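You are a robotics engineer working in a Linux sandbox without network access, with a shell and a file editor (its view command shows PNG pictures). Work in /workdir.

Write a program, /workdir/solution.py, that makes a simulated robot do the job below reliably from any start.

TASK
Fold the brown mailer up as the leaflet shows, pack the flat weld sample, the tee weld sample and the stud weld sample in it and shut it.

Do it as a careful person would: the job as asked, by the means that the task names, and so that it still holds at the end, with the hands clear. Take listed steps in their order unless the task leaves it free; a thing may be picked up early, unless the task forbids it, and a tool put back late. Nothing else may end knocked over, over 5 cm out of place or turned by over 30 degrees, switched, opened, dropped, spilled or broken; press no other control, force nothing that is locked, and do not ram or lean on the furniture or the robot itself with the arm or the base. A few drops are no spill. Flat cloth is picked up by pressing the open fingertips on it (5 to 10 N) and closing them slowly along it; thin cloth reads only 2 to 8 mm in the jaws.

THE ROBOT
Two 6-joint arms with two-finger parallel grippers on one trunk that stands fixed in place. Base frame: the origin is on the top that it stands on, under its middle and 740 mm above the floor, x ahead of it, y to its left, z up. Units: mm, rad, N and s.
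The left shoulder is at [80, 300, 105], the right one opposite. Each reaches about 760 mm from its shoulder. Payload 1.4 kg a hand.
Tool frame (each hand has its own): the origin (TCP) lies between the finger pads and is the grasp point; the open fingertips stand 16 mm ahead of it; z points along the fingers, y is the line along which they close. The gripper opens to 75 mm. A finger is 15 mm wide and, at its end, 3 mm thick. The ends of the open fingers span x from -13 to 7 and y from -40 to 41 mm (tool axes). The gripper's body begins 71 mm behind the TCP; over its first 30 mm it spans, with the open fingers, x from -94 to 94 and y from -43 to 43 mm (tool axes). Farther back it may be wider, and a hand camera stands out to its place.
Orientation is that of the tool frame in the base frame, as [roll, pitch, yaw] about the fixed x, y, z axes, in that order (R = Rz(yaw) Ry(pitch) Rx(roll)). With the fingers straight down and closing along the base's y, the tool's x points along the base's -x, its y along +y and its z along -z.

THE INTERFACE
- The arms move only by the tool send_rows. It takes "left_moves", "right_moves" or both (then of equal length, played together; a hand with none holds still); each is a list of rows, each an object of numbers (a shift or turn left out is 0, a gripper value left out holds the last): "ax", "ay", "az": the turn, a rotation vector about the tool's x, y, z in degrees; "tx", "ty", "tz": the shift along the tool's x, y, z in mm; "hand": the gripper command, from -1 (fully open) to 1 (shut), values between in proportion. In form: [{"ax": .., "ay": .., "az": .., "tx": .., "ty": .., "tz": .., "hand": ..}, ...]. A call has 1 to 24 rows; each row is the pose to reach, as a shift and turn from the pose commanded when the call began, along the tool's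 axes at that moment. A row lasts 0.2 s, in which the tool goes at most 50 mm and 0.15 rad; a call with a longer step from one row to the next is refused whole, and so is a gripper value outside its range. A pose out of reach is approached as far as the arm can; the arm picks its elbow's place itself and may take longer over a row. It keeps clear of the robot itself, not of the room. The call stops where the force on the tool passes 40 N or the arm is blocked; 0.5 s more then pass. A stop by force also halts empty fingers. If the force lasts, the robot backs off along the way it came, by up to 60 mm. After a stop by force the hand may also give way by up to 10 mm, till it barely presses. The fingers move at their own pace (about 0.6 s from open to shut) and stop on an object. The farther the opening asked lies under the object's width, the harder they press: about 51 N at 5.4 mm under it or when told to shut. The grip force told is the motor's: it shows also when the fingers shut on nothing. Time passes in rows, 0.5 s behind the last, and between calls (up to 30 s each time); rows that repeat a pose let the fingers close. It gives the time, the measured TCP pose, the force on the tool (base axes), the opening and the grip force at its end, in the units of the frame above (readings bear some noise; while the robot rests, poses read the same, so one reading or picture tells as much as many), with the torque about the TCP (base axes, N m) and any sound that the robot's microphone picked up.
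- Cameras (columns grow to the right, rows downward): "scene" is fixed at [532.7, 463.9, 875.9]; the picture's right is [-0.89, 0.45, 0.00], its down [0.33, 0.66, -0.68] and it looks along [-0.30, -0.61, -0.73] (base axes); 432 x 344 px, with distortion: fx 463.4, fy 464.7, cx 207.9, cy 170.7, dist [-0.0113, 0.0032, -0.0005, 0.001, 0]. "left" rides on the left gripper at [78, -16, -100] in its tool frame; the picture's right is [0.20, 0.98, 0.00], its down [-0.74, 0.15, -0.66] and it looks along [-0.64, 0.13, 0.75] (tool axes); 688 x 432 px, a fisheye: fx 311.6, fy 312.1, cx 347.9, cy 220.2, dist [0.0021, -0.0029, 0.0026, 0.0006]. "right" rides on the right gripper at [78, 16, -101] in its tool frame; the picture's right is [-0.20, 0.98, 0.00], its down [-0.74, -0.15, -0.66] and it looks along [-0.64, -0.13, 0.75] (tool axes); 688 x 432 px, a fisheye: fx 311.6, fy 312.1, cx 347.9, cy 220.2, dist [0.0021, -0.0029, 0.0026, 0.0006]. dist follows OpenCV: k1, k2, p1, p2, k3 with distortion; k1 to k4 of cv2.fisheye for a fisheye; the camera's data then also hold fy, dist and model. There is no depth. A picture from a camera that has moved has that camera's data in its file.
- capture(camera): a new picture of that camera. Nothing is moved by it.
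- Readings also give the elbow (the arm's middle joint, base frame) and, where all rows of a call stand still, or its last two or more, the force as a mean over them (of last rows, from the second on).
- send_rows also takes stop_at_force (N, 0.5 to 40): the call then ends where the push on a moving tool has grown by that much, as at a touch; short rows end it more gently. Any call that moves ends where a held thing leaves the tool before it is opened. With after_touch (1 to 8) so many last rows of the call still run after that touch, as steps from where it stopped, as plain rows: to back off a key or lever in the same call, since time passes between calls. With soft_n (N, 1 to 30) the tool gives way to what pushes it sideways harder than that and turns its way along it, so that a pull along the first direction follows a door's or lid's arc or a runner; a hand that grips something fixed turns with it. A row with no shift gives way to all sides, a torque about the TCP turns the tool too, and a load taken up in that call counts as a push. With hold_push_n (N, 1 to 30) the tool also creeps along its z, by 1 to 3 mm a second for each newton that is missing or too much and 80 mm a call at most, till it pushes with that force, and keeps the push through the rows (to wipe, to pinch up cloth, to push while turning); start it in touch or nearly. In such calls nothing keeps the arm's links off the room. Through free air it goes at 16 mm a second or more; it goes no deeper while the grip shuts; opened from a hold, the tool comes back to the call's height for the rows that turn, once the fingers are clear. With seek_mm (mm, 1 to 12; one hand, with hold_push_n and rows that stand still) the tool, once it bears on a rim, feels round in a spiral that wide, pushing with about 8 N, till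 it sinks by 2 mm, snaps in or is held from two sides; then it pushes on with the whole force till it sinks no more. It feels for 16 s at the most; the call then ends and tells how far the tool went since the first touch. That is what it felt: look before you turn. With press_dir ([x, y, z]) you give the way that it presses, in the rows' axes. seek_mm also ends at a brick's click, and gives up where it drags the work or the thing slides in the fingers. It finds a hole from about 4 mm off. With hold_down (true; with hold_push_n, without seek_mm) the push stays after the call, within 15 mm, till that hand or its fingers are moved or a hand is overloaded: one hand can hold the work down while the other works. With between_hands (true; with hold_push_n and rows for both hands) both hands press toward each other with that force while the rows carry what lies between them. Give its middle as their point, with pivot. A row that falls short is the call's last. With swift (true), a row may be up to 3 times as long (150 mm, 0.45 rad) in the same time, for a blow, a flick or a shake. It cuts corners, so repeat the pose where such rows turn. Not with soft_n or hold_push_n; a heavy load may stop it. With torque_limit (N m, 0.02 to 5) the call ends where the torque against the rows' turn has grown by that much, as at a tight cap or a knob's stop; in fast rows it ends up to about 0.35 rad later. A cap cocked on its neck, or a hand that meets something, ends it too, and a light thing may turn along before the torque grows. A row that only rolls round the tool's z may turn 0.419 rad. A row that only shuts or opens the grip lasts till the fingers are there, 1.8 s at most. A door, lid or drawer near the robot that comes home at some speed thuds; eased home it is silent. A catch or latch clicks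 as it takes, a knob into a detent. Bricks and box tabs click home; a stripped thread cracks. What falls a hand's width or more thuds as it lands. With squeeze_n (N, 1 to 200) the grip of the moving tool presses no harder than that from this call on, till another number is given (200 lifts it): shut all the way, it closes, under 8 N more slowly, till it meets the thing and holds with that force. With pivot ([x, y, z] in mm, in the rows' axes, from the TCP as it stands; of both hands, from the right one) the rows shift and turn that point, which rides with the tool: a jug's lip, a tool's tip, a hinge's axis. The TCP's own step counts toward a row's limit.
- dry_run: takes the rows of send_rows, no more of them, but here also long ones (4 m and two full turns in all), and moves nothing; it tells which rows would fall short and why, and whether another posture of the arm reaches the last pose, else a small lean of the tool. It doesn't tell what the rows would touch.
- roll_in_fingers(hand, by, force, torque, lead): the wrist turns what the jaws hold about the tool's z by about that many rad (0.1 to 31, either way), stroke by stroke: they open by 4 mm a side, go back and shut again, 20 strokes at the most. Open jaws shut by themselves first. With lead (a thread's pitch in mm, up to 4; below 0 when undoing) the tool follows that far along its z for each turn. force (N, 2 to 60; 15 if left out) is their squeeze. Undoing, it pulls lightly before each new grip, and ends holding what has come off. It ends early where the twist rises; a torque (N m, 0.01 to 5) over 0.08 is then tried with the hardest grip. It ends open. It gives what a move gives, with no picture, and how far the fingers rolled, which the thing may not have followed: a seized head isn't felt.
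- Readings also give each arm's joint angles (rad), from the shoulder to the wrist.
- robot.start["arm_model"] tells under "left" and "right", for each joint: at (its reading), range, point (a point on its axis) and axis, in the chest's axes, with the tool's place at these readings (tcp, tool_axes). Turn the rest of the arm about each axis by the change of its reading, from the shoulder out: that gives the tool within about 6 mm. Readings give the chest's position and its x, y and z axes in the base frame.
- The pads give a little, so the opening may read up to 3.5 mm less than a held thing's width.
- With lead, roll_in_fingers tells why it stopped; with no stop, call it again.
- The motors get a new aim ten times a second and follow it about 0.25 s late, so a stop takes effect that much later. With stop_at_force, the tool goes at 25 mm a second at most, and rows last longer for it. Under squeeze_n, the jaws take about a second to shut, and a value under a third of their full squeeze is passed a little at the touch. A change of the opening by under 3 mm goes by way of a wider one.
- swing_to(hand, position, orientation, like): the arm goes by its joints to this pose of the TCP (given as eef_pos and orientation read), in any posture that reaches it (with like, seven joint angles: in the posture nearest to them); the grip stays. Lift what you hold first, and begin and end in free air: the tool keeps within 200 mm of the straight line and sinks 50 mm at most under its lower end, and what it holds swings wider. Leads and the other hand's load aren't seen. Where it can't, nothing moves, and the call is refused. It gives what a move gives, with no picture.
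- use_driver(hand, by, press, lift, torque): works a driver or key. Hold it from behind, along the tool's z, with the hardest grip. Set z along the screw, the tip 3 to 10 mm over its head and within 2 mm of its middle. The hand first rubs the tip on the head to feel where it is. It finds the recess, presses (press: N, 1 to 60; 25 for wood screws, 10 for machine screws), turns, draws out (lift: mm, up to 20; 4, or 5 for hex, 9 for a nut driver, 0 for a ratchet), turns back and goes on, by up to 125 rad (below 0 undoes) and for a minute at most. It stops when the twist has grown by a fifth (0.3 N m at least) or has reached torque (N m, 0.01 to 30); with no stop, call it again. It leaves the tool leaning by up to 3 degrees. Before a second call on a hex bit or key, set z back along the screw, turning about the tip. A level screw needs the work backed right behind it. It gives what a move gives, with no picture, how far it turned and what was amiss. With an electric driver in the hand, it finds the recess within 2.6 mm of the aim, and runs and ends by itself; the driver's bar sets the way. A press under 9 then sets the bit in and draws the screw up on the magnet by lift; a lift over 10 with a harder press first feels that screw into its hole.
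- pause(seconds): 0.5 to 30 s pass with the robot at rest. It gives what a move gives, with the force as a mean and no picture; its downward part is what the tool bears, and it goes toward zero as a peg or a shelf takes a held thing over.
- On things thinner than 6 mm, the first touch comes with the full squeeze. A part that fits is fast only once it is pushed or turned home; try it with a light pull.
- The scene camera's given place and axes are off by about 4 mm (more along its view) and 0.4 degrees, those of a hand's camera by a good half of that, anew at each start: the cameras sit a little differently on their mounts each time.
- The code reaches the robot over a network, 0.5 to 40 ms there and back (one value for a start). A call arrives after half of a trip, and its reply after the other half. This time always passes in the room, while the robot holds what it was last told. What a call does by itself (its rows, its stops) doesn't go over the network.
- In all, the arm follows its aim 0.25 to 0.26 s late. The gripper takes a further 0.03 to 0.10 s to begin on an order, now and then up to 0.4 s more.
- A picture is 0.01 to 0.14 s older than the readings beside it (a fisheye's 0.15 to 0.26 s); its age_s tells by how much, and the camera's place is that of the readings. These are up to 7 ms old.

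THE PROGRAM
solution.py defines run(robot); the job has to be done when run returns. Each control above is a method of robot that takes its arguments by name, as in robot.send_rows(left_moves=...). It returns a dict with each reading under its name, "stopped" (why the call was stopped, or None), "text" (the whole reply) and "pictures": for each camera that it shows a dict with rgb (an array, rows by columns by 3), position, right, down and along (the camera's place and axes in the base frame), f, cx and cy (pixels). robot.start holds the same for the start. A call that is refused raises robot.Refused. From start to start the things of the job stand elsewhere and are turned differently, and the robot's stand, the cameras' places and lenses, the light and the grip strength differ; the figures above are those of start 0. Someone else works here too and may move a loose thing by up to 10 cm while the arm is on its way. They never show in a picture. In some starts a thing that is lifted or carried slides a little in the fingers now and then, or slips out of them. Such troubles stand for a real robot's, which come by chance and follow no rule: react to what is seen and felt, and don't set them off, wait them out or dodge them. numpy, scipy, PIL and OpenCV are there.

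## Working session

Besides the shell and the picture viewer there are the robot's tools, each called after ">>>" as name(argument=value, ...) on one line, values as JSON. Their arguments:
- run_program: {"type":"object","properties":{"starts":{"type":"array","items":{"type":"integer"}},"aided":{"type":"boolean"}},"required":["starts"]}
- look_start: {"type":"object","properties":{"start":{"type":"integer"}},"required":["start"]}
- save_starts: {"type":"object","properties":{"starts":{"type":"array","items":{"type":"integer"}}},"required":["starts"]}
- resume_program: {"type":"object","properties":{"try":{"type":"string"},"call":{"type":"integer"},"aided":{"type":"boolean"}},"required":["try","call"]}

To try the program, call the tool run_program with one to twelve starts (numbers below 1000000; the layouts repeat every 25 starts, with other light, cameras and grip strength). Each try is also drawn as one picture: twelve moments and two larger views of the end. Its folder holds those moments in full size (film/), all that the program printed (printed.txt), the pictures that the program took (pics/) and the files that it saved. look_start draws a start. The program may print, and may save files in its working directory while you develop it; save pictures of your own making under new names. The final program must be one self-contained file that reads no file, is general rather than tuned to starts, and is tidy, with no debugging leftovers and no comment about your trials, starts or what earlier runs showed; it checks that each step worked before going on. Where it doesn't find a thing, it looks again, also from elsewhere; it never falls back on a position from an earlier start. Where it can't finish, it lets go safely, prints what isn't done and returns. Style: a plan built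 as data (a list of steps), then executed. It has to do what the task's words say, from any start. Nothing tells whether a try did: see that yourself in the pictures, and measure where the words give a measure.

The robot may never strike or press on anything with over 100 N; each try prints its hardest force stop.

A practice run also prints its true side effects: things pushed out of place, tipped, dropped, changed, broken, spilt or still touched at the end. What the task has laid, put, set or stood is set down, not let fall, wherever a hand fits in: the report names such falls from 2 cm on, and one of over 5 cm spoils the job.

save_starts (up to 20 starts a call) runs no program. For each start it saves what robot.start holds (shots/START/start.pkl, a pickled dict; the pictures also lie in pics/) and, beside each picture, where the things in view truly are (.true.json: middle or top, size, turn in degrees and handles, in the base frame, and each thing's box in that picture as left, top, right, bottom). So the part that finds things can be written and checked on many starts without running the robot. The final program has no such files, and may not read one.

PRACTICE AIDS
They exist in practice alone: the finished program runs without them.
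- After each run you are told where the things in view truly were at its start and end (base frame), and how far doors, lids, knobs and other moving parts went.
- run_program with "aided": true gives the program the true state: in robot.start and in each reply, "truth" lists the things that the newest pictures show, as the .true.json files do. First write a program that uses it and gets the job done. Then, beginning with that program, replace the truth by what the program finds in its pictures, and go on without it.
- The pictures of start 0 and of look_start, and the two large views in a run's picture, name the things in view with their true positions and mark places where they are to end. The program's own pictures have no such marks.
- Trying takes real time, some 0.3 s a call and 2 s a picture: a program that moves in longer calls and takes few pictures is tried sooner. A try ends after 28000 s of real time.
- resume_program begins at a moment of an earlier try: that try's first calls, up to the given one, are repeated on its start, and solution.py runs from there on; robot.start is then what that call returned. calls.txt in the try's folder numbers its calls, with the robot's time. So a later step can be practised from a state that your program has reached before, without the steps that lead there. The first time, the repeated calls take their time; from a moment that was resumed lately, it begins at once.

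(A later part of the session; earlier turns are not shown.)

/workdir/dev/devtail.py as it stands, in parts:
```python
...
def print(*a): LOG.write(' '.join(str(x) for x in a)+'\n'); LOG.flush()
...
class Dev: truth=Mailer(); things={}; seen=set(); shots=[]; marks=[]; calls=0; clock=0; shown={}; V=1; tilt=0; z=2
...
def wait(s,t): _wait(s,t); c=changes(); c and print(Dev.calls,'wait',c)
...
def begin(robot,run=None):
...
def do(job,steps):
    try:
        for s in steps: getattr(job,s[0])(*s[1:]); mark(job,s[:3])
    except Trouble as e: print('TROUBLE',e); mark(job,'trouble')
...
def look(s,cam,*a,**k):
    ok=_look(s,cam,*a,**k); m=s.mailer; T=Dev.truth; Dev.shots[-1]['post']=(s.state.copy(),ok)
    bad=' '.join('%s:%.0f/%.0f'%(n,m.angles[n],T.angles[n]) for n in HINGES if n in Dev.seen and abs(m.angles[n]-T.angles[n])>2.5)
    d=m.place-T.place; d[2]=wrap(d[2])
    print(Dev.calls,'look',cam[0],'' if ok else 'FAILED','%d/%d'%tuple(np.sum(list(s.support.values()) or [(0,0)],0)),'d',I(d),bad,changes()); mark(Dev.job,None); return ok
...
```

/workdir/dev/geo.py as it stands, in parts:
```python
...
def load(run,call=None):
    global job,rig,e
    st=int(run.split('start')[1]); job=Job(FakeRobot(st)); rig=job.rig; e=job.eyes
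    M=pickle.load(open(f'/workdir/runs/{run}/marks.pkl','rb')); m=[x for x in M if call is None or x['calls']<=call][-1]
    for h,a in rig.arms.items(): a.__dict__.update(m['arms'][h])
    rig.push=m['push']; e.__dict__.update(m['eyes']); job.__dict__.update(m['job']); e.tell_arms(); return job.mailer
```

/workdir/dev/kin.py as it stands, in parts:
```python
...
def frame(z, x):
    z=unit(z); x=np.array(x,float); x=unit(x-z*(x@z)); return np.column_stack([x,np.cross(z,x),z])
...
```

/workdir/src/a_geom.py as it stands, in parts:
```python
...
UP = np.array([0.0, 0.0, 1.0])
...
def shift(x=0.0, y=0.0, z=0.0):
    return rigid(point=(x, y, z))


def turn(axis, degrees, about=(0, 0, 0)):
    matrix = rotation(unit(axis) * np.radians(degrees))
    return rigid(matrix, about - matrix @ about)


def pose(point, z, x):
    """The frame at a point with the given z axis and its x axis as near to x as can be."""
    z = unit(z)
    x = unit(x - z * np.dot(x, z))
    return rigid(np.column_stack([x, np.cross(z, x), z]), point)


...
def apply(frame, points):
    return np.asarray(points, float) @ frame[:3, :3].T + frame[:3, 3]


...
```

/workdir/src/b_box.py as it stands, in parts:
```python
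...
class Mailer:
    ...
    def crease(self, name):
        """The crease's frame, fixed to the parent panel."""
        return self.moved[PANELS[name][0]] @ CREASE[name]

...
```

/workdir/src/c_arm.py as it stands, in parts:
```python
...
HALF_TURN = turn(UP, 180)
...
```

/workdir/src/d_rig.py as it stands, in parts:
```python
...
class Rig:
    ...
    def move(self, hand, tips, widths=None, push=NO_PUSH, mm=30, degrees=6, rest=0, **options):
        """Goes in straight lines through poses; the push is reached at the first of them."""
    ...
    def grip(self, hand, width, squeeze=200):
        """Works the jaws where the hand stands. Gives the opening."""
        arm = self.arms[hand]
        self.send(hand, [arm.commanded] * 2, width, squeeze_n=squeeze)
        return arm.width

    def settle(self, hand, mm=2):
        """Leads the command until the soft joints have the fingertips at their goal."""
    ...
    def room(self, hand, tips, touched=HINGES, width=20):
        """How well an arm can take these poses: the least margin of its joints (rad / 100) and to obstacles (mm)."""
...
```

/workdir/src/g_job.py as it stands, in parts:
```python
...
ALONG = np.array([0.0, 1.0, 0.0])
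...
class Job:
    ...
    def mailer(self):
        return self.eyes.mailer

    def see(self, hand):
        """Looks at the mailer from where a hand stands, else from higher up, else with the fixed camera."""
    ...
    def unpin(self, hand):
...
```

>>> resume_program(try="038_start15", call=396, aided=true)

```text
start 15: the program ran to its end; ended at 769 s after 35 calls; force stops 0; side effects: post box right back ear is still touched; picture: runs/044_start15/film.png
truly, at the start (base frame, mm): brown mailer middle [292.0, 229.0, 2.0], turned 105.0 degrees; flat weld sample middle [313.0, 585.0, 9.0], turned 17.0 degrees; brown mailer inside top [288.0, 228.0, 3.0], turned 105.0 degrees; tee weld sample middle [203.0, 625.0, 9.0], turned -74.0 degrees; stud weld sample middle [-4.0, 506.0, 11.0], turned -16.0 degrees; brown mailer front wall middle [371.0, 251.0, 2.0], turned to 0.0 degrees (shut 90.0, open 0.0); brown mailer right front ear middle [342.0, 354.0, 2.0], turned to -0.0 degrees (shut 90.0, open 0.0); brown mailer right outer wall middle [261.0, 344.0, 2.0], turned to -0.0 degrees (shut 90.0, open 0.0); brown mailer left front ear middle [398.0, 147.0, 2.0], turned to -0.0 degrees (shut 90.0, open 0.0); brown mailer right wall top middle [252.0, 377.0, 2.0], turned to -0.0 degrees (shut 90.0, open 0.0); brown mailer right inner wall middle [243.0, 408.0, 2.0], turned to -0.0 degrees (shut 90.0, open 0.0); brown mailer left outer wall middle [324.0, 114.0, 2.0], turned to -0.0 degrees (shut 90.0, open 0.0); brown mailer back wall middle [213.0, 207.0, 2.0], turned to -0.0 degrees (shut 90.0, open 0.0); brown mailer right back ear middle [186.0, 312.0, 2.0], turned to 0.0 degrees (shut 90.0, open 0.0); brown mailer left wall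 top middle [333.0, 82.0, 2.0], turned to -0.0 degrees (shut 90.0, open 0.0); brown mailer left back ear middle [243.0, 104.0, 2.0], turned to 0.0 degrees (shut 90.0, open 0.0)
truly, at the end (base frame, mm): brown mailer middle [270.0, -17.0, 2.0], turned -131.0 degrees; flat weld sample middle [313.0, 585.0, 9.0], turned 17.0 degrees; tee weld sample middle [203.0, 625.0, 9.0], turned -74.0 degrees; brown mailer right back ear middle [232.0, -104.0, 31.0], turned to 75.2 degrees (shut 90.0, open 0.0); brown mailer right front ear middle [192.0, -60.0, 31.0], turned to 90.9 degrees (shut 90.0, open 0.0); brown mailer right outer wall middle [191.0, -106.0, 2.0], turned to 0.9 degrees (shut 90.0, open 0.0); brown mailer left wall top middle [326.0, 47.0, 64.0], turned to 69.7 degrees (shut 90.0, open 0.0); brown mailer right wall top middle [169.0, -131.0, 2.0], turned to 0.7 degrees (shut 90.0, open 0.0); brown mailer right lid wing middle [244.0, -126.0, 112.0], turned to 0.1 degrees (shut 90.0, open 0.0); brown mailer left inner wall middle [324.0, 44.0, 35.0], turned to 108.8 degrees (shut 90.0, open 0.0); brown mailer left outer wall middle [329.0, 50.0, 33.0], turned to 89.8 degrees (shut 90.0, open 0.0); brown mailer right inner wall middle [152.0, -151.0, 21.0], turned to 38.2 degrees (shut 90.0, open 0.0); brown mailer back wall middle [309.0, -51.0, 32.0], turned to 89.6 degrees (shut 90.0, open 0.0); brown mailer front wall middle [231.0, 18.0, 32.0], turned to 88.0 degrees (shut 90.0, open 0.0); brown mailer left lid wing middle [368.0, 27.0, 113.0], turned to 22.2 degrees (shut 90.0, open 0.0); brown mailer lid middle [309.0, -52.0, 113.0], turned to -0.4 degrees (shut 90.0, open 0.0)
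truly, parts that move: brown mailer front wall turns from 90 (shut) to 0 (open) degrees: 0 at the start, 0 to 88.2 on the way, 88 at the end; brown mailer right front ear turns from 90 (shut) to 0 (open) degrees: -0 at the start, -0 to 91 on the way, 90.9 at the end; brown mailer right outer wall turns from 90 (shut) to 0 (open) degrees: -0 at the start, -0 to 2.5 on the way, 0.9 at the end; brown mailer left front ear turns from 90 (shut) to 0 (open) degrees: -0 at the start, -0 to 92.5 on the way, 89.5 at the end; brown mailer right wall top turns from 90 (shut) to 0 (open) degrees: -0 at the start, -0 to 0.7 on the way, 0.7 at the end; brown mailer right inner wall turns from 90 (shut) to 0 (open) degrees: -0 at the start, -0 to 38.2 on the way, 38.2 at the end; brown mailer left outer wall turns from 90 (shut) to 0 (open) degrees: -0 at the start, -0 to 90.5 on the way, 89.8 at the end; brown mailer back wall turns from 90 (shut) to 0 (open) degrees: -0 at the start, -0 to 89.6 on the way, 89.6 at the end
```

```bash
cd /workdir; dev/s 80 | grep -v arm_model
```

```text
--- 044_start15
# rooms {1: np.float64(20.04049190144956), -1: np.float64(45.708051132839195)}
397 l -161,-10,135 e -3,0,-4 F 4,-5,-2 w0.0 
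398 l -161,-10,55 e 1,-4,2 F 1,-1,2 w0.0 
399 l -161,-10,55 e -1,1,-3 F 3,-4,0 w0.0 
400 l -161,-10,55 e -1,1,-2 F 3,-3,-1 w0.0 
401 l -161,-10,55 e -1,1,0 F 0,-1,0 w0.0 
402 l -89,-10,72 e -1,-1,-1 F -4,5,-1 w0.0 outer-=90 
# up outer 90 top 1.4 inner 35.0
# settled outer 90 top 1.4 inner 35.0
403 l -88,-8,71 e 0,-1,0 F -5,5,5 w0.0 top-=8 inner-=47 
# (1.4, 30) outer 90 top 7.7 inner 46.6
404 l -87,-8,71 e 1,-2,-2 F -6,2,9 w0.0 top-=14 inner-=51 
# (6.4, 24) outer 90 top 13.6 inner 51.0
405 l -85,-8,71 e 1,-2,-2 F -8,3,11 w0.0 be-=92 top-=29 
# (25, 20) outer 90 top 28.9 inner 51.3
406 l -83,-8,69 e 3,-2,-2 F -5,-3,9 w0.0 top-=56 inner-=36 
# (45, 16) outer 90 top 55.6 inner 35.7
407 l -81,-8,67 e 3,-3,-2 F -6,1,11 w0.0 top-=79 
# (65, 10) outer 90 top 79.0 inner 35.7
408 l -81,-8,65 e 2,-3,-1 F -5,0,12 w0.0 top-=87 
# (85, 4) outer 90 top 86.6 inner 35.6
409 l -81,-8,63 e 2,-2,0 F -4,0,13 w0.0 top-=95 
# (100, -4) outer 90 top 94.7 inner 35.6
# held outer 90 top 94.7 inner 35.5
411 l -81,-8,73 e 3,1,-1 F 0,1,-2 w0.0 outer-=69 top-=64 
# off outer 69 top 64.2 inner 36.7
412 l -111,-8,123 e 1,6,-1 F 0,1,-2 w0.0 outer-=52 top-=56 
# away outer 52 top 55.9 inner 35.6
414 look l 112/127 d -1,2,-1 top+:-2/1 inner+:41/38 
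== 414 ('press', 'left', '-') t=746
415 l -111,-7,135 e 1,2,-3 F 0,2,-3 w0.0 
416 l -133,-6,135 e -1,-1,-3 F -4,6,2 w56.4 
417 l -133,-6,71 e 1,-5,1 F 1,-1,4 w56.4 
418 l -71,-7,47 e -2,-2,-2 F -6,4,0 w56.4 outer-=85 top-=64 inner-=41 
# up outer 85 top 64.0 inner 40.6
419 l -72,-6,40 e 0,1,-2 F -2,-1,-3 w41.6 M261,-14,-127 outer-=90 top-=77 inner-=49 
# 118.39999999999999 outer 90 top 77.2 inner 48.9
420 l -75,-6,35 e 0,1,-1 F -1,0,-3 w29.7 top-=88 inner-=59 
# 138.79999999999998 outer 90 top 88.3 inner 58.7
421 l -77,-14,31 e -1,6,2 F -6,-2,1 w23.1 M266,-15,-129 t2z5 outer+=2 be-=89 fe-=89 top-=92 inner-=71 
# 159.2 outer 89 top 92.0 inner 71.2
422 l -78,-28,29 e 0,10,3 F -4,-6,0 w21.4 M274,-17,-134 t2z4 be+=74 top-=89 inner-=75 
# 179.59999999999997 outer 89 top 89.4 inner 74.9
423 l -78,-28,29 e -1,10,3 F -5,-6,1 w21.1 t2z4 
# shut outer 89 top 89.4 inner 75.0
424 wait t2z4
# wait outer 89 top 89.1 inner 75.4
425 l -79,-23,24 e 1,2,0 F -2,0,10 w20.8 M272,-16,-132 top-=87 inner-=77 
# down outer 90 top 87.3 inner 77.2
426 l -80,-23,24 e -3,0,0 F -2,-2,11 w8.9 top-=70 inner-=110 
# hard outer 90 top 69.9 inner 110.2
427 l -81,-22,24 e -3,2,1 F -2,-4,4 w8.9 M270,-17,-132 
428 l -81,-22,24 e -1,1,1 F -1,4,1 w29.7 
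# open outer 90 top 69.7 inner 108.9
429 l -79,-53,87 e 2,5,-1 F -1,0,-3 w29.7 wing-=22 
# away outer 90 top 69.7 inner 108.9
431 look l 300/345 d -3,4,0 top+:-2/1 inner+:41/38 
== 431 ('pinch', 'left', '-') t=769
```

```bash
cd /workdir; tail -12 runs/044_start15/calls.txt | cut -c1-220; grep -i -c click runs/044_start15/*.txt; ls runs/044_start15 runs/044_start15/pics
```

```text
420 756.2 s send_rows
421 757.5 s send_rows
422 759.3 s send_rows
423 760.2 s send_rows
424 762.7 s pause
425 764.0 s send_rows
426 765.0 s send_rows
427 765.9 s send_rows
428 767.0 s send_rows
429 768.1 s send_rows
430 769.1 s pause
431 769.1 s capture
runs/044_start15/calls.txt:0
runs/044_start15/log.txt:0
runs/044_start15/printed.txt:0
runs/044_start15:
calls.txt
film
film.png
log.txt
marks.pkl
pics
printed.txt
shots.pkl
solution.py

runs/044_start15/pics:
449_left.json
449_left.png
467_left.json
467_left.png
485_left.json
485_left.png
```

View /workdir/runs/044_start15/film.png

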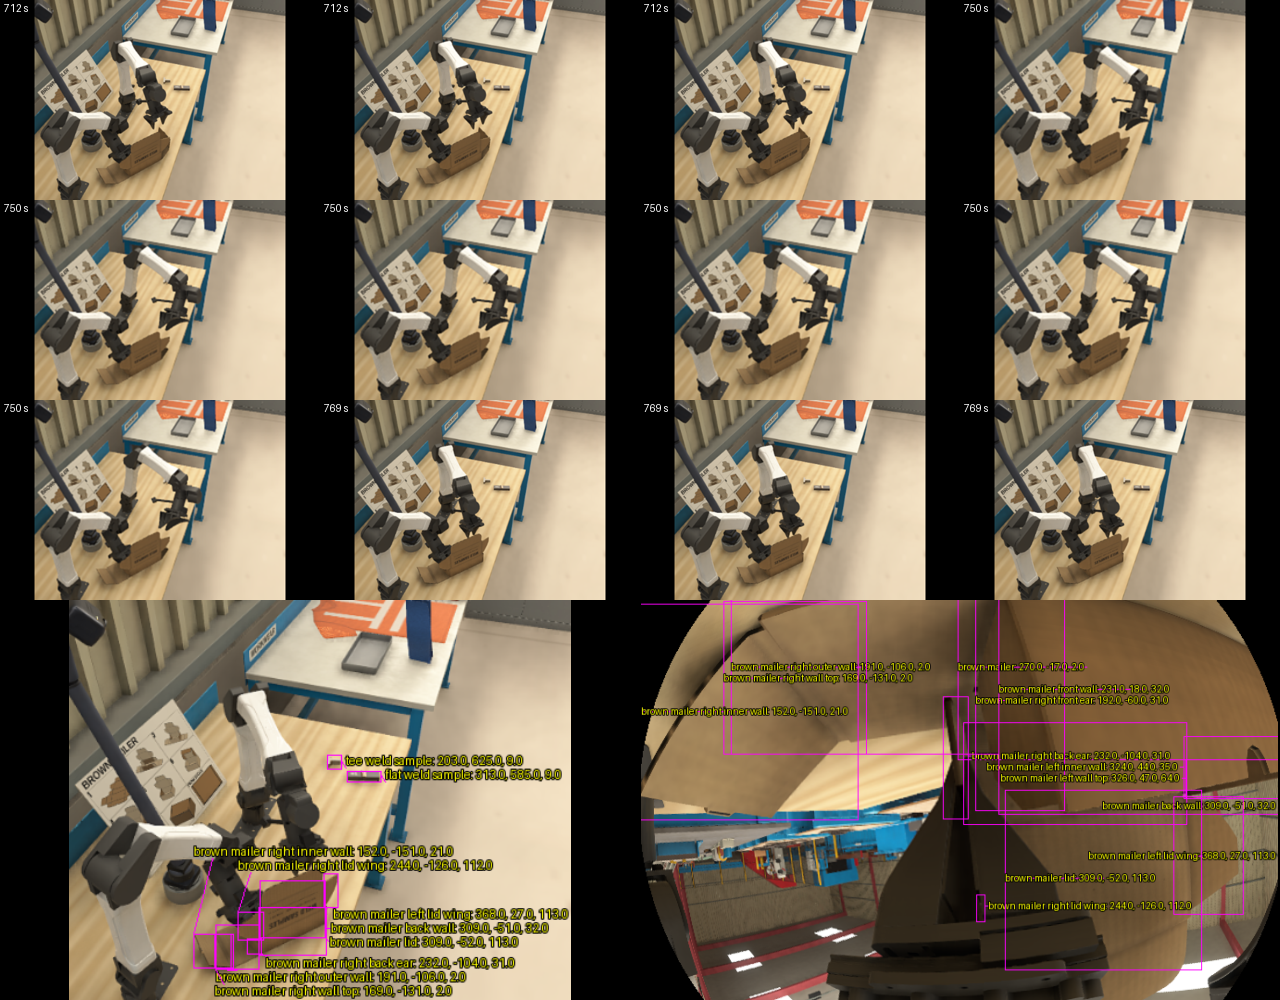

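```bash
cd /workdir; python3 -c "
from PIL import Image
im=Image.open('runs/044_start15/pics/485_left.png'); im=im.resize((1376,864),Image.LANCZOS); im.save('/tmp/m.png')"; cat runs/044_start15/printed.txt | cut -c1-300 | tail
```

```text
(no output)
```

View /tmp/m.png

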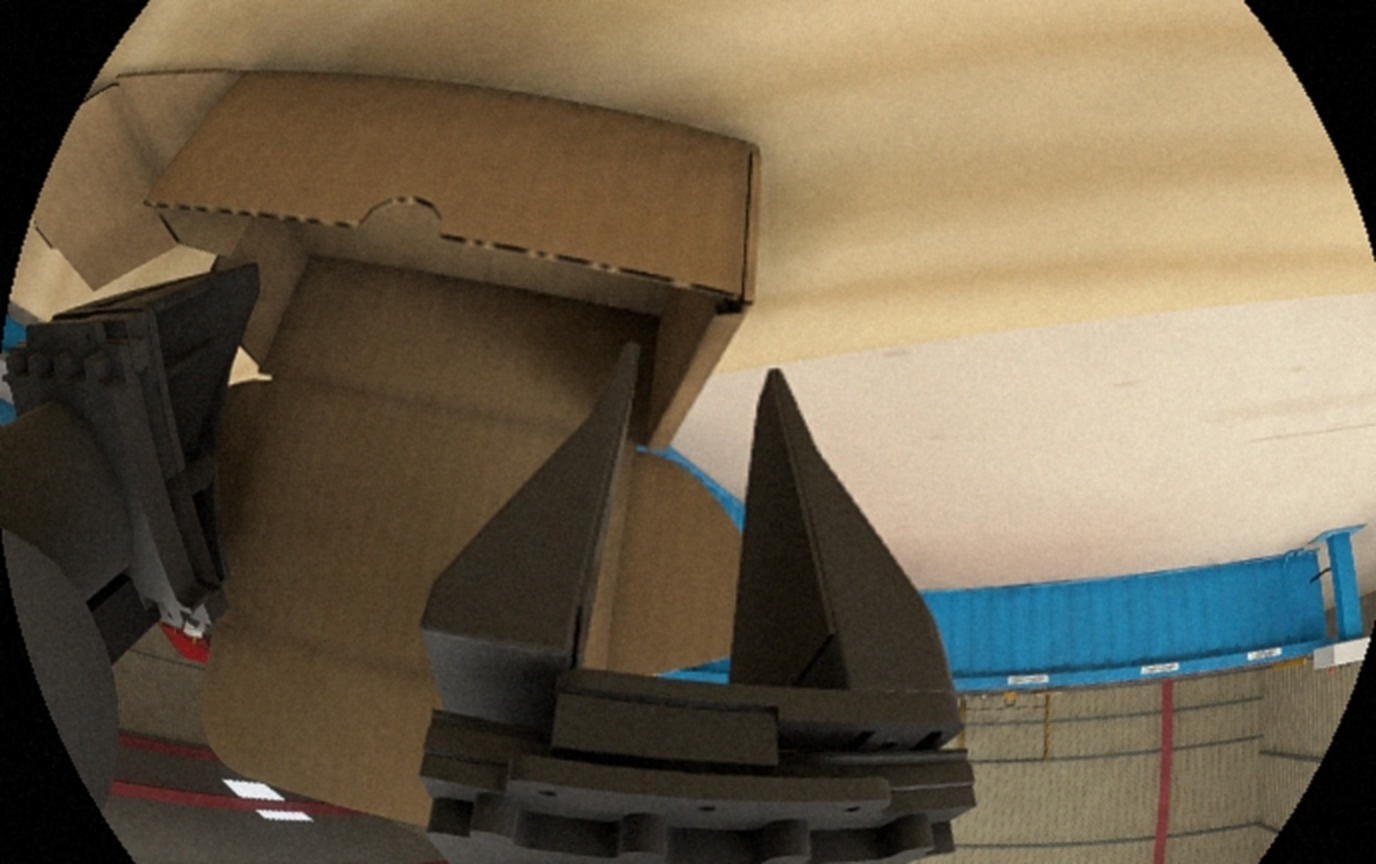

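```bash
cd /workdir; cp /tmp/e1.py dev/expP.py
grep -il "thud\|click\|sound" runs/*/log.txt runs/*/printed.txt | head; python3 - <<'E'
import pickle
for r in('038_start15','044_start15'):
  for s in pickle.load(open(f'/workdir/runs/{r}/shots.pkl','rb')): print(r,s['call'],'wing-' in s['seen'],s['truth'][1]['wing-'],s['truth'][1]['wing+'])
E
cat > /tmp/e1.py <<'E'
def ang(tag,side):
    a=Dev.truth.angles; print('#',tag,'outer %.0f top %.1f inner %.1f'%(a['outer'+side],a['top'+side],a['inner'+side]),[l for l in Dev.reply['text'].split('\n') if not l.startswith(('left_','right_','chest','clock','truth'))][:4])
def home(self,hand,side):
    rig=self.rig; floor=self.mailer.crease('outer'+side); out=floor[:3,0]; sg=int(side+'1')
    def on(z): return pose(apply(floor,(-5,-6*sg,z-1.5)),-UP,-self.mailer.frame[:3,1])@turn(ALONG,-26)
    rig.move(hand,[on(80)],0,rest=1); rig.settle(hand); ang('above',side)
    for z,f in((68,4),(66,10),(65,16),(65,24)):
        rig.move(hand,[on(z)],push=-f*UP,rest=2); ang((z,f),side)
    rig.move(hand,[on(80)]); ang('off',side); rig.wait(5); ang('later',side)
    rig.move(hand,[on(80)@shift(z=-40)]); self.see(hand)
    self.unpin('right'); ang('free',side); self.see('right')
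Job.home=home
def run(robot):
    job=begin(robot,'044_start15'); Dev.V=2
    do(job,[('home','left','-')]); print(Dev.reply['text'][:1500])
E
dev/mk2 < /tmp/e1.py
```

```text
runs/025_start3/printed.txt
038_start15 352 False 1.2 1.3
038_start15 364 False 1.1 1.2
038_start15 375 True 1.1 1.2
038_start15 385 True 1.1 1.2
038_start15 396 True 1.0 1.2
038_start15 408 True 0.9 1.2
038_start15 417 False 0.9 1.2
038_start15 420 False 0.9 1.2
044_start15 414 True 1.0 1.2
044_start15 431 False 22.2 0.1
```

>>> resume_program(try="044_start15", call=431, aided=true)

```text
start 15: the program ran to its end; ended at 787 s after 14 calls; force stops 0; side effects: post box right back ear is still touched; picture: runs/045_start15/film.png
truly, at the start (base frame, mm): brown mailer middle [292.0, 229.0, 2.0], turned 105.0 degrees; flat weld sample middle [313.0, 585.0, 9.0], turned 17.0 degrees; brown mailer inside top [288.0, 228.0, 3.0], turned 105.0 degrees; tee weld sample middle [203.0, 625.0, 9.0], turned -74.0 degrees; stud weld sample middle [-4.0, 506.0, 11.0], turned -16.0 degrees; brown mailer front wall middle [371.0, 251.0, 2.0], turned to 0.0 degrees (shut 90.0, open 0.0); brown mailer right front ear middle [342.0, 354.0, 2.0], turned to -0.0 degrees (shut 90.0, open 0.0); brown mailer right outer wall middle [261.0, 344.0, 2.0], turned to -0.0 degrees (shut 90.0, open 0.0); brown mailer left front ear middle [398.0, 147.0, 2.0], turned to -0.0 degrees (shut 90.0, open 0.0); brown mailer right wall top middle [252.0, 377.0, 2.0], turned to -0.0 degrees (shut 90.0, open 0.0); brown mailer right inner wall middle [243.0, 408.0, 2.0], turned to -0.0 degrees (shut 90.0, open 0.0); brown mailer left outer wall middle [324.0, 114.0, 2.0], turned to -0.0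 degrees (shut 90.0, open 0.0); brown mailer back wall middle [213.0, 207.0, 2.0], turned to -0.0 degrees (shut 90.0, open 0.0); brown mailer right back ear middle [186.0, 312.0, 2.0], turned to 0.0 degrees (shut 90.0, open 0.0); brown mailer left wall top middle [333.0, 82.0, 2.0], turned to -0.0 degrees (shut 90.0, open 0.0); brown mailer left back ear middle [243.0, 104.0, 2.0], turned to 0.0 degrees (shut 90.0, open 0.0)
truly, at the end (base frame, mm): brown mailer middle [270.0, -17.0, 2.0], turned -131.0 degrees; flat weld sample middle [313.0, 585.0, 9.0], turned 17.0 degrees; brown mailer inside top [273.0, -19.0, 3.0], turned -131.0 degrees; tee weld sample middle [203.0, 625.0, 9.0], turned -74.0 degrees; stud weld sample middle [-4.0, 506.0, 11.0], turned -16.0 degrees; brown mailer right back ear middle [232.0, -104.0, 31.0], turned to 75.2 degrees (shut 90.0, open 0.0); brown mailer right front ear middle [192.0, -60.0, 31.0], turned to 90.9 degrees (shut 90.0, open 0.0); brown mailer right outer wall middle [191.0, -106.0, 2.0], turned to 0.8 degrees (shut 90.0, open 0.0); brown mailer right wall top middle [169.0, -131.0, 2.0], turned to 0.7 degrees (shut 90.0, open 0.0); brown mailer right lid wing middle [244.0, -126.0, 112.0], turned to 0.1 degrees (shut 90.0, open 0.0); brown mailer right inner wall middle [152.0, -151.0, 21.0], turned to 38.2 degrees (shut 90.0, open 0.0); brown mailer back wall middle [309.0, -51.0, 32.0], turned to 89.8 degrees (shut 90.0, open 0.0); brown mailer left lid wing middle [367.0, 27.0, 113.0], turned to 22.2 degrees (shut 90.0, open 0.0); brown mailer front wall middle [231.0, 18.0, 32.0], turned to 88.0 degrees (shut 90.0, open 0.0); brown mailer tuck flap middle [310.0, -52.0, 189.0], turned to 0.0 degrees (shut 90.0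, open 0.0); brown mailer left wall top middle [326.0, 47.0, 64.0], turned to 69.9 degrees (shut 90.0, open 0.0)
truly, parts that move: brown mailer front wall turns from 90 (shut) to 0 (open) degrees: 0 at the start, 0 to 88.2 on the way, 88 at the end; brown mailer right front ear turns from 90 (shut) to 0 (open) degrees: -0 at the start, -0 to 91 on the way, 90.9 at the end; brown mailer right outer wall turns from 90 (shut) to 0 (open) degrees: -0 at the start, -0 to 2.5 on the way, 0.8 at the end; brown mailer left front ear turns from 90 (shut) to 0 (open) degrees: -0 at the start, -0 to 92.5 on the way, 89.5 at the end; brown mailer right wall top turns from 90 (shut) to 0 (open) degrees: -0 at the start, -0 to 0.7 on the way, 0.7 at the end; brown mailer right inner wall turns from 90 (shut) to 0 (open) degrees: -0 at the start, -0 to 38.2 on the way, 38.2 at the end; brown mailer left outer wall turns from 90 (shut) to 0 (open) degrees: -0 at the start, -0 to 90.5 on the way, 89.8 at the end; brown mailer back wall turns from 90 (shut) to 0 (open) degrees: -0 at the start, -0 to 89.8 on the way, 89.8 at the end
```

```bash
cd /workdir; cut -c1-260 runs/045_start15/log.txt | grep -v arm_model
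```

```text
432 l -84,-10,80 e -1,-3,-1 F 0,-6,-2 w0.0   
433 l -84,-10,80 e 1,0,0 F 0,-1,0 w0.0   
# above outer 90 top 69.7 inner 108.7 ["left joints allow a turn about the tool's z of: [2.094, -1.047]"]
434 l -84,-10,68 e 0,-7,-1 F 1,2,8 w0.0   
# (68, 4) outer 90 top 70.1 inner 108.3 ["left joints allow a turn about the tool's z of: [2.094, -1.047]"]
435 l -84,-10,66 e 0,-8,0 F 1,0,17 w0.0   
# (66, 10) outer 90 top 70.5 inner 107.8 ["left joints allow a turn about the tool's z of: [2.094, -1.047]"]
436 l -84,-10,65 e 0,-10,-1 F 1,-2,21 w0.0   
# (65, 16) outer 90 top 70.7 inner 107.5 ["left joints allow a turn about the tool's z of: [2.094, -1.222]"]
437 l -84,-10,65 e 0,-13,-4 F 1,2,22 w0.0   
# (65, 24) outer 90 top 70.7 inner 107.5 ["left joints allow a turn about the tool's z of: [2.094, -1.222]"]
438 l -84,-10,80 e 1,-2,-1 F 0,0,-3 w0.0   
# off outer 90 top 70.0 inner 108.1 ["left joints allow a turn about the tool's z of: [2.094, -1.047]"]
# later outer 90 top 69.9 inner 107.7 []
440 l -84,-28,116 e 1,6,1 F 0,0,-2 w0.0   
442 look l FAILED 285/368 d -3,4,0 top+:-2/1 inner+:41/38 wing-:0/22 
443 l -84,-27,166 e 1,6,2 F -1,-4,-3 w0.0   
445 look l FAILED 235/311 d -3,4,0 top+:-2/1 inner+:41/38 wing-:0/22 
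TROUBLE the mailer isn't where it was
== 445 trouble t=787
clock: 787.1
left_eef_pos: [295.9, 55.8, 190.2]
left_orientation: [-3.105, 0.539, 2.38]
left_contact_force: [-3.4, 3.2, -3.5]
left_mean force: [-3.51, 3.94, -4.19]
left_wrist_torque: [-0.08, -0.02, 0.0]
left_width: 0.0
left_finger_force: 42.1
left_joint angles: [0.789, -0.052, 0.0, 1.663, 0.99, 1.548, 0.023]
left_elbow: [64.0, 296.0, 369.0]
right_eef_pos: [209.1, -91.0, 40.4]
right_orientation: [3.105, 0.7, 2.646]
right_contact_force: [-1.6, -0.4, 12.9]
right_mean force: [-0.78, -0.67, 13.6]
right_wrist_torque: [-0.26, -0.36, 0.0]
right_width: 2.0
right_finger_force: 54.7
right_joint angles: [1.241, 0.026, 0.0, 2.189, 1.019, 2.265, 1.758]
right_elbow: [69.1, -274.1, 369.2]
chest position: [0.0, -0.0, 105.0]
chest axes: [[1.0, 0.0, 0.0001], [0.0, 1.0, 0.0], [-0.0001, 0.0, 1.0]]
```

```bash
cd /workdir; grep -i "thud\|click\|sound" runs/025_start3/printed.txt | cut -c1-300 | head -3
cat > /tmp/e1.py <<'E'
def ang(tag,side):
    a=Dev.truth.angles; print('#',tag,'outer %.1f top %.1f inner %.1f'%(a['outer'+side],a['top'+side],a['inner'+side]),[l for l in Dev.reply['text'].split('\n') if not l.startswith(('left','right','chest','clock','truth'))][:4])
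def home(self,hand,side):
    rig=self.rig; floor=self.mailer.crease('outer'+side); out=floor[:3,0]; sg=int(side+'1')
    def on(z,tilt=0): return pose(apply(floor,(-3.5,5*sg,z-1.5)),-UP,-self.mailer.frame[:3,1])@turn(ALONG,-26)
    rig.move(hand,[on(75)],24,rest=1); rig.settle(hand); rig.move(hand,[on(32)],mm=12,rest=1); rig.settle(hand); ang('astride',side)
    z=32
    for sq in(4,8,14):
        rig.grip(hand,0,sq); ang(sq,side); rig.wait(1.5); ang(sq,side); z-=5
        rig.move(hand,[on(z)],push=-sq*UP,mm=2,rest=2); ang('slid',side)
    rig.grip(hand,0); ang('hard',side); rig.move(hand,[on(z)]); rig.grip(hand,26); ang('open',side); rig.wait(5); ang('later',side)
    self.eyes.look(hand)
    rig.move(hand,[on(z)@shift(z=-70)]); self.eyes.look(hand)
    M=self.mailer.frame; t=M@pose((-15,-8,75),(-.55,.15,-.8),np.array([1.,0,0]))
    print(rig.room(hand,[t]),rig.room(hand,[t@HALF_TURN]))
Job.home=home
def run(robot):
    job=begin(robot,'044_start15'); Dev.V=2
    do(job,[('home','left','-')])
E
dev/mk2 < /tmp/e1.py
```

```text
    Dev.reply=r; Dev.calls+=1; Dev.clock=r['clock']; note_truth(r); n=len(s.sounds); _take(s,r)
```

>>> resume_program(try="044_start15", call=431, aided=true)

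```text
start 15: the program ran to its end; ended at 803 s after 24 calls; force stops 0; side effects: post box right back ear is still touched; picture: runs/046_start15/film.png
truly, at the start (base frame, mm): brown mailer middle [292.0, 229.0, 2.0], turned 105.0 degrees; flat weld sample middle [313.0, 585.0, 9.0], turned 17.0 degrees; brown mailer inside top [288.0, 228.0, 3.0], turned 105.0 degrees; tee weld sample middle [203.0, 625.0, 9.0], turned -74.0 degrees; stud weld sample middle [-4.0, 506.0, 11.0], turned -16.0 degrees; brown mailer front wall middle [371.0, 251.0, 2.0], turned to 0.0 degrees (shut 90.0, open 0.0); brown mailer right front ear middle [342.0, 354.0, 2.0], turned to -0.0 degrees (shut 90.0, open 0.0); brown mailer right outer wall middle [261.0, 344.0, 2.0], turned to -0.0 degrees (shut 90.0, open 0.0); brown mailer left front ear middle [398.0, 147.0, 2.0], turned to -0.0 degrees (shut 90.0, open 0.0); brown mailer right wall top middle [252.0, 377.0, 2.0], turned to -0.0 degrees (shut 90.0, open 0.0); brown mailer right inner wall middle [243.0, 408.0, 2.0], turned to -0.0 degrees (shut 90.0, open 0.0); brown mailer left outer wall middle [324.0, 114.0, 2.0], turned to -0.0 degrees (shut 90.0, open 0.0); brown mailer back wall middle [213.0, 207.0, 2.0], turned to -0.0 degrees (shut 90.0, open 0.0); brown mailer right back ear middle [186.0, 312.0, 2.0], turned to 0.0 degrees (shut 90.0, open 0.0); brown mailer left wall top middle [333.0, 82.0, 2.0], turned to -0.0 degrees (shut 90.0, open 0.0); brown mailer left back ear middle [243.0, 104.0, 2.0], turned to 0.0 degrees (shut 90.0, open 0.0)
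truly, at the end (base frame, mm): brown mailer middle [276.0, -18.0, 2.0], turned -135.0 degrees; flat weld sample middle [313.0, 585.0, 9.0], turned 17.0 degrees; tee weld sample middle [203.0, 625.0, 9.0], turned -74.0 degrees; stud weld sample middle [-4.0, 506.0, 11.0], turned -16.0 degrees; brown mailer right back ear middle [233.0, -105.0, 31.0], turned to 71.6 degrees (shut 90.0, open 0.0); brown mailer right front ear middle [195.0, -57.0, 31.0], turned to 90.9 degrees (shut 90.0, open 0.0); brown mailer right outer wall middle [192.0, -102.0, 2.0], turned to 0.8 degrees (shut 90.0, open 0.0); brown mailer left wall top middle [337.0, 42.0, 63.0], turned to 80.1 degrees (shut 90.0, open 0.0); brown mailer left inner wall middle [334.0, 39.0, 34.0], turned to 99.2 degrees (shut 90.0, open 0.0); brown mailer right wall top middle [168.0, -126.0, 2.0], turned to 0.7 degrees (shut 90.0, open 0.0); brown mailer left outer wall middle [339.0, 44.0, 33.0], turned to 89.6 degrees (shut 90.0, open 0.0); brown mailer right lid wing middle [244.0, -126.0, 112.0], turned to 0.1 degrees (shut 90.0, open 0.0); brown mailer right inner wall middle [150.0, -145.0, 21.0], turned to 38.1 degrees (shut 90.0, open 0.0); brown mailer left lid wing middle [379.0, 18.0, 113.0], turned to 17.0 degrees (shut 90.0, open 0.0); brown mailer front wall middle [239.0, 19.0, 32.0], turned to 88.0 degrees (shut 90.0, open 0.0); brown mailer back wall middle [313.0, -55.0, 32.0], turned to 89.9 degrees (shut 90.0, open 0.0)
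truly, parts that move: brown mailer front wall turns from 90 (shut) to 0 (open) degrees: 0 at the start, 0 to 88 on the way, 88 at the end; brown mailer right front ear turns from 90 (shut) to 0 (open) degrees: -0 at the start, -0 to 90.9 on the way, 90.9 at the end; brown mailer right outer wall turns from 90 (shut) to 0 (open) degrees: -0 at the start, -0 to 0.9 on the way, 0.8 at the end; brown mailer left front ear turns from 90 (shut) to 0 (open) degrees: -0 at the start, -0 to -0 on the way, -0 at the end; brown mailer right wall top turns from 90 (shut) to 0 (open) degrees: -0 at the start, -0 to 0.7 on the way, 0.7 at the end; brown mailer right inner wall turns from 90 (shut) to 0 (open) degrees: -0 at the start, -0 to 38.2 on the way, 38.1 at the end; brown mailer left outer wall turns from 90 (shut) to 0 (open) degrees: -0 at the start, -0 to 90.2 on the way, 89.6 at the end; brown mailer back wall turns from 90 (shut) to 0 (open) degrees: -0 at the start, -0 to 89.9 on the way, 89.9 at the end
```

```bash
cd /workdir; cut -c1-200 runs/046_start15/log.txt | grep -v arm_model
```

```text
432 l -85,1,75 e -1,-3,-1 F 0,-6,-3 w23.8   
433 l -85,-1,75 e 0,-1,0 F 0,-4,0 w23.8 lid=-2  
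434 l -85,-1,32 e 0,11,7 F 0,-3,5 w23.8 lid=-10 wing-=6  
435 l -83,-7,32 e 1,-5,-2 F 2,-3,1 w23.8 M274,-18,-134 lid=-3 be+=73 wing-=12  
436 l -83,-7,32 e 2,-5,-2 F 1,-1,2 w23.8   
437 l -83,-8,32 e 1,-3,-2 F 1,2,2 w23.8   
# astride outer 89.8 top 69.7 inner 108.4 []
438 l -83,-8,32 e -3,-3,-2 F 0,1,0 w9.2 inner-=111  
# 4 outer 90.2 top 69.2 inner 110.9 []
# 4 outer 90.2 top 69.2 inner 110.8 []
   [('heard', 'click')]
440 l -83,-8,27 e -2,-4,0 F -1,-4,9 w9.6 top-=80 inner-=100  
# slid outer 90.0 top 80.0 inner 100.4 ['heard: click']
441 l -83,-8,27 e -2,-3,0 F -1,-3,9 w9.6   
# 8 outer 90.0 top 80.0 inner 100.4 []
# 8 outer 90.0 top 80.0 inner 100.4 []
443 l -83,-8,22 e -2,-4,-3 F 0,-1,9 w9.6   
# slid outer 90.1 top 80.1 inner 100.2 []
444 l -83,-8,22 e -2,-4,-3 F -1,-5,9 w9.2   
# 14 outer 90.1 top 80.2 inner 100.2 []
# 14 outer 90.1 top 80.2 inner 100.2 []
446 l -83,-8,17 e -1,-5,-2 F -3,-2,17 w9.2   
# slid outer 90.2 top 80.4 inner 100.0 []
447 l -83,-8,17 e -1,-5,-2 F -1,1,18 w8.6   
# hard outer 90.2 top 80.5 inner 99.9 []
448 l -83,-8,17 e -2,-3,0 F -1,-3,9 w8.6   
449 l -82,-10,17 e -1,-2,-1 F 0,-5,-1 w25.7 M276,-18,-135  
# open outer 89.6 top 80.1 inner 99.2 []
# later outer 89.6 top 80.1 inner 99.2 []
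452 look l FAILED 82/233 d -9,5,4 back ear+:77/72 top+:-2/1 inner+:41/38 wing-:0/12 top-:71/80 inner-:110/99 
453 l -80,-41,80 e 1,6,-2 F -1,0,-3 w25.7 wing-=17  
455 look l  266/321 d -2,2,0 back ear+:77/72 top+:-2/1 inner+:41/38 wing-:0/17 top-:70/80 inner-:109/99 
10.835810936862053 34.32356367694471
== 455 ('home', 'left', '-') t=803
```

```bash
cd /workdir; cat dev/geo.py dev/geo2.py | head -90; cat dev/ed.py
```

```text
exec(open('/workdir/dev/ol.py').read())
job=Job(FakeRobot(3)); rig=job.rig; e=job.eyes
SH=lambda n:n.replace('front ear','fe').replace('back ear','be')
def setm(place,ang):
    e.state[:3]=place
    for k in HINGES: e.expect(k,ang.get(k,0))
    return job.mailer
def post(h,t,w): a=rig.arms[h]; return a.spheres(a.within(a.readings_for(t)[0]),w)
def chk(h,t,w,m,skip=(),oth=None,short=False):
    a=rig.arms[h]; q,room=a.readings_for(t); j=np.minimum(q-a.range[:,0],a.range[:,1]-q); S=a.spheres(a.within(q),w)
    D={k:v for k,v in m.distances(S).items() if k not in skip} or {"none":99}; k=min(D,key=D.get)
    o=clearance(S,oth) if oth is not None else 99
    if short: return min(100*room+4,rig.margin(h,a.within(q),w,POLE,HINGES),D[k],o-10)
    return 'J%d%+d own%d %s:%d'%(j.argmin()+1,np.degrees(room),rig.margin(h,a.within(q),w,POLE,HINGES),SH(k),D[k])+(' gap%d'%o if oth is not None else '')
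def load(run,call=None):
    global job,rig,e
    st=int(run.split('start')[1]); job=Job(FakeRobot(st)); rig=job.rig; e=job.eyes
    M=pickle.load(open(f'/workdir/runs/{run}/marks.pkl','rb')); m=[x for x in M if call is None or x['calls']<=call][-1]
    for h,a in rig.arms.items(): a.__dict__.update(m['arms'][h])
    rig.push=m['push']; e.__dict__.update(m['eyes']); job.__dict__.update(m['job']); e.tell_arms(); return job.mailer
exec(open('/workdir/dev/geo.py').read())
import itertools
base={'front':88,'front ear+':90,'front ear-':90,'back ear+':88,'back ear-':88,'inner+':40,'inner-':40}
def worker(side,pitch=27):
    sg=int(side+'1'); at=-10*sg; m=job.mailer; name='inner'+side
    flip=turn(UP,180*(side=='+'))@turn(ALONG,-pitch)
    crease=m.but({name:0}).crease(name)@shift(y=at)
    out=[(crease@pose((32,0,16),-UP,ALONG)@flip,52),(crease@pose((0,0,36),-UP,ALONG)@flip,3)]
    grip=clasp(np.eye(4),at,0,36)@flip
    out+=[(job.side_at(side,a,90-0.92*a)@grip,3) for a in (50,86)]
    floor=m.crease('outer'+side)
    def over(outer,inner,tilt,width):
        finger=apply(job.side_at(side,outer,inner),(34,-6*sg,-CARD/2)); frame=floor@fold(-tilt)
        return pose(finger+frame[:3,0]*width/2,-frame[:3,2],-m.frame[:3,1])@turn(ALONG,-pitch),width
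    out+=[over(48,40,45,52),over(89,90,45,54),over(90,140,20,33),over(90,180,0,10)]
    return out
def sub(f,a,b):
    f='/workdir/src/'+f; s=open(f).read(); assert s.count(a)==1,(f,a,s.count(a)); open(f,'w').write(s.replace(a,b))
def cut(f,a,b,new):
    f='/workdir/src/'+f; s=open(f).read(); i=s.index(a); j=s.index(b,i) if b else len(s); open(f,'w').write(s[:i]+new+s[j:])
```

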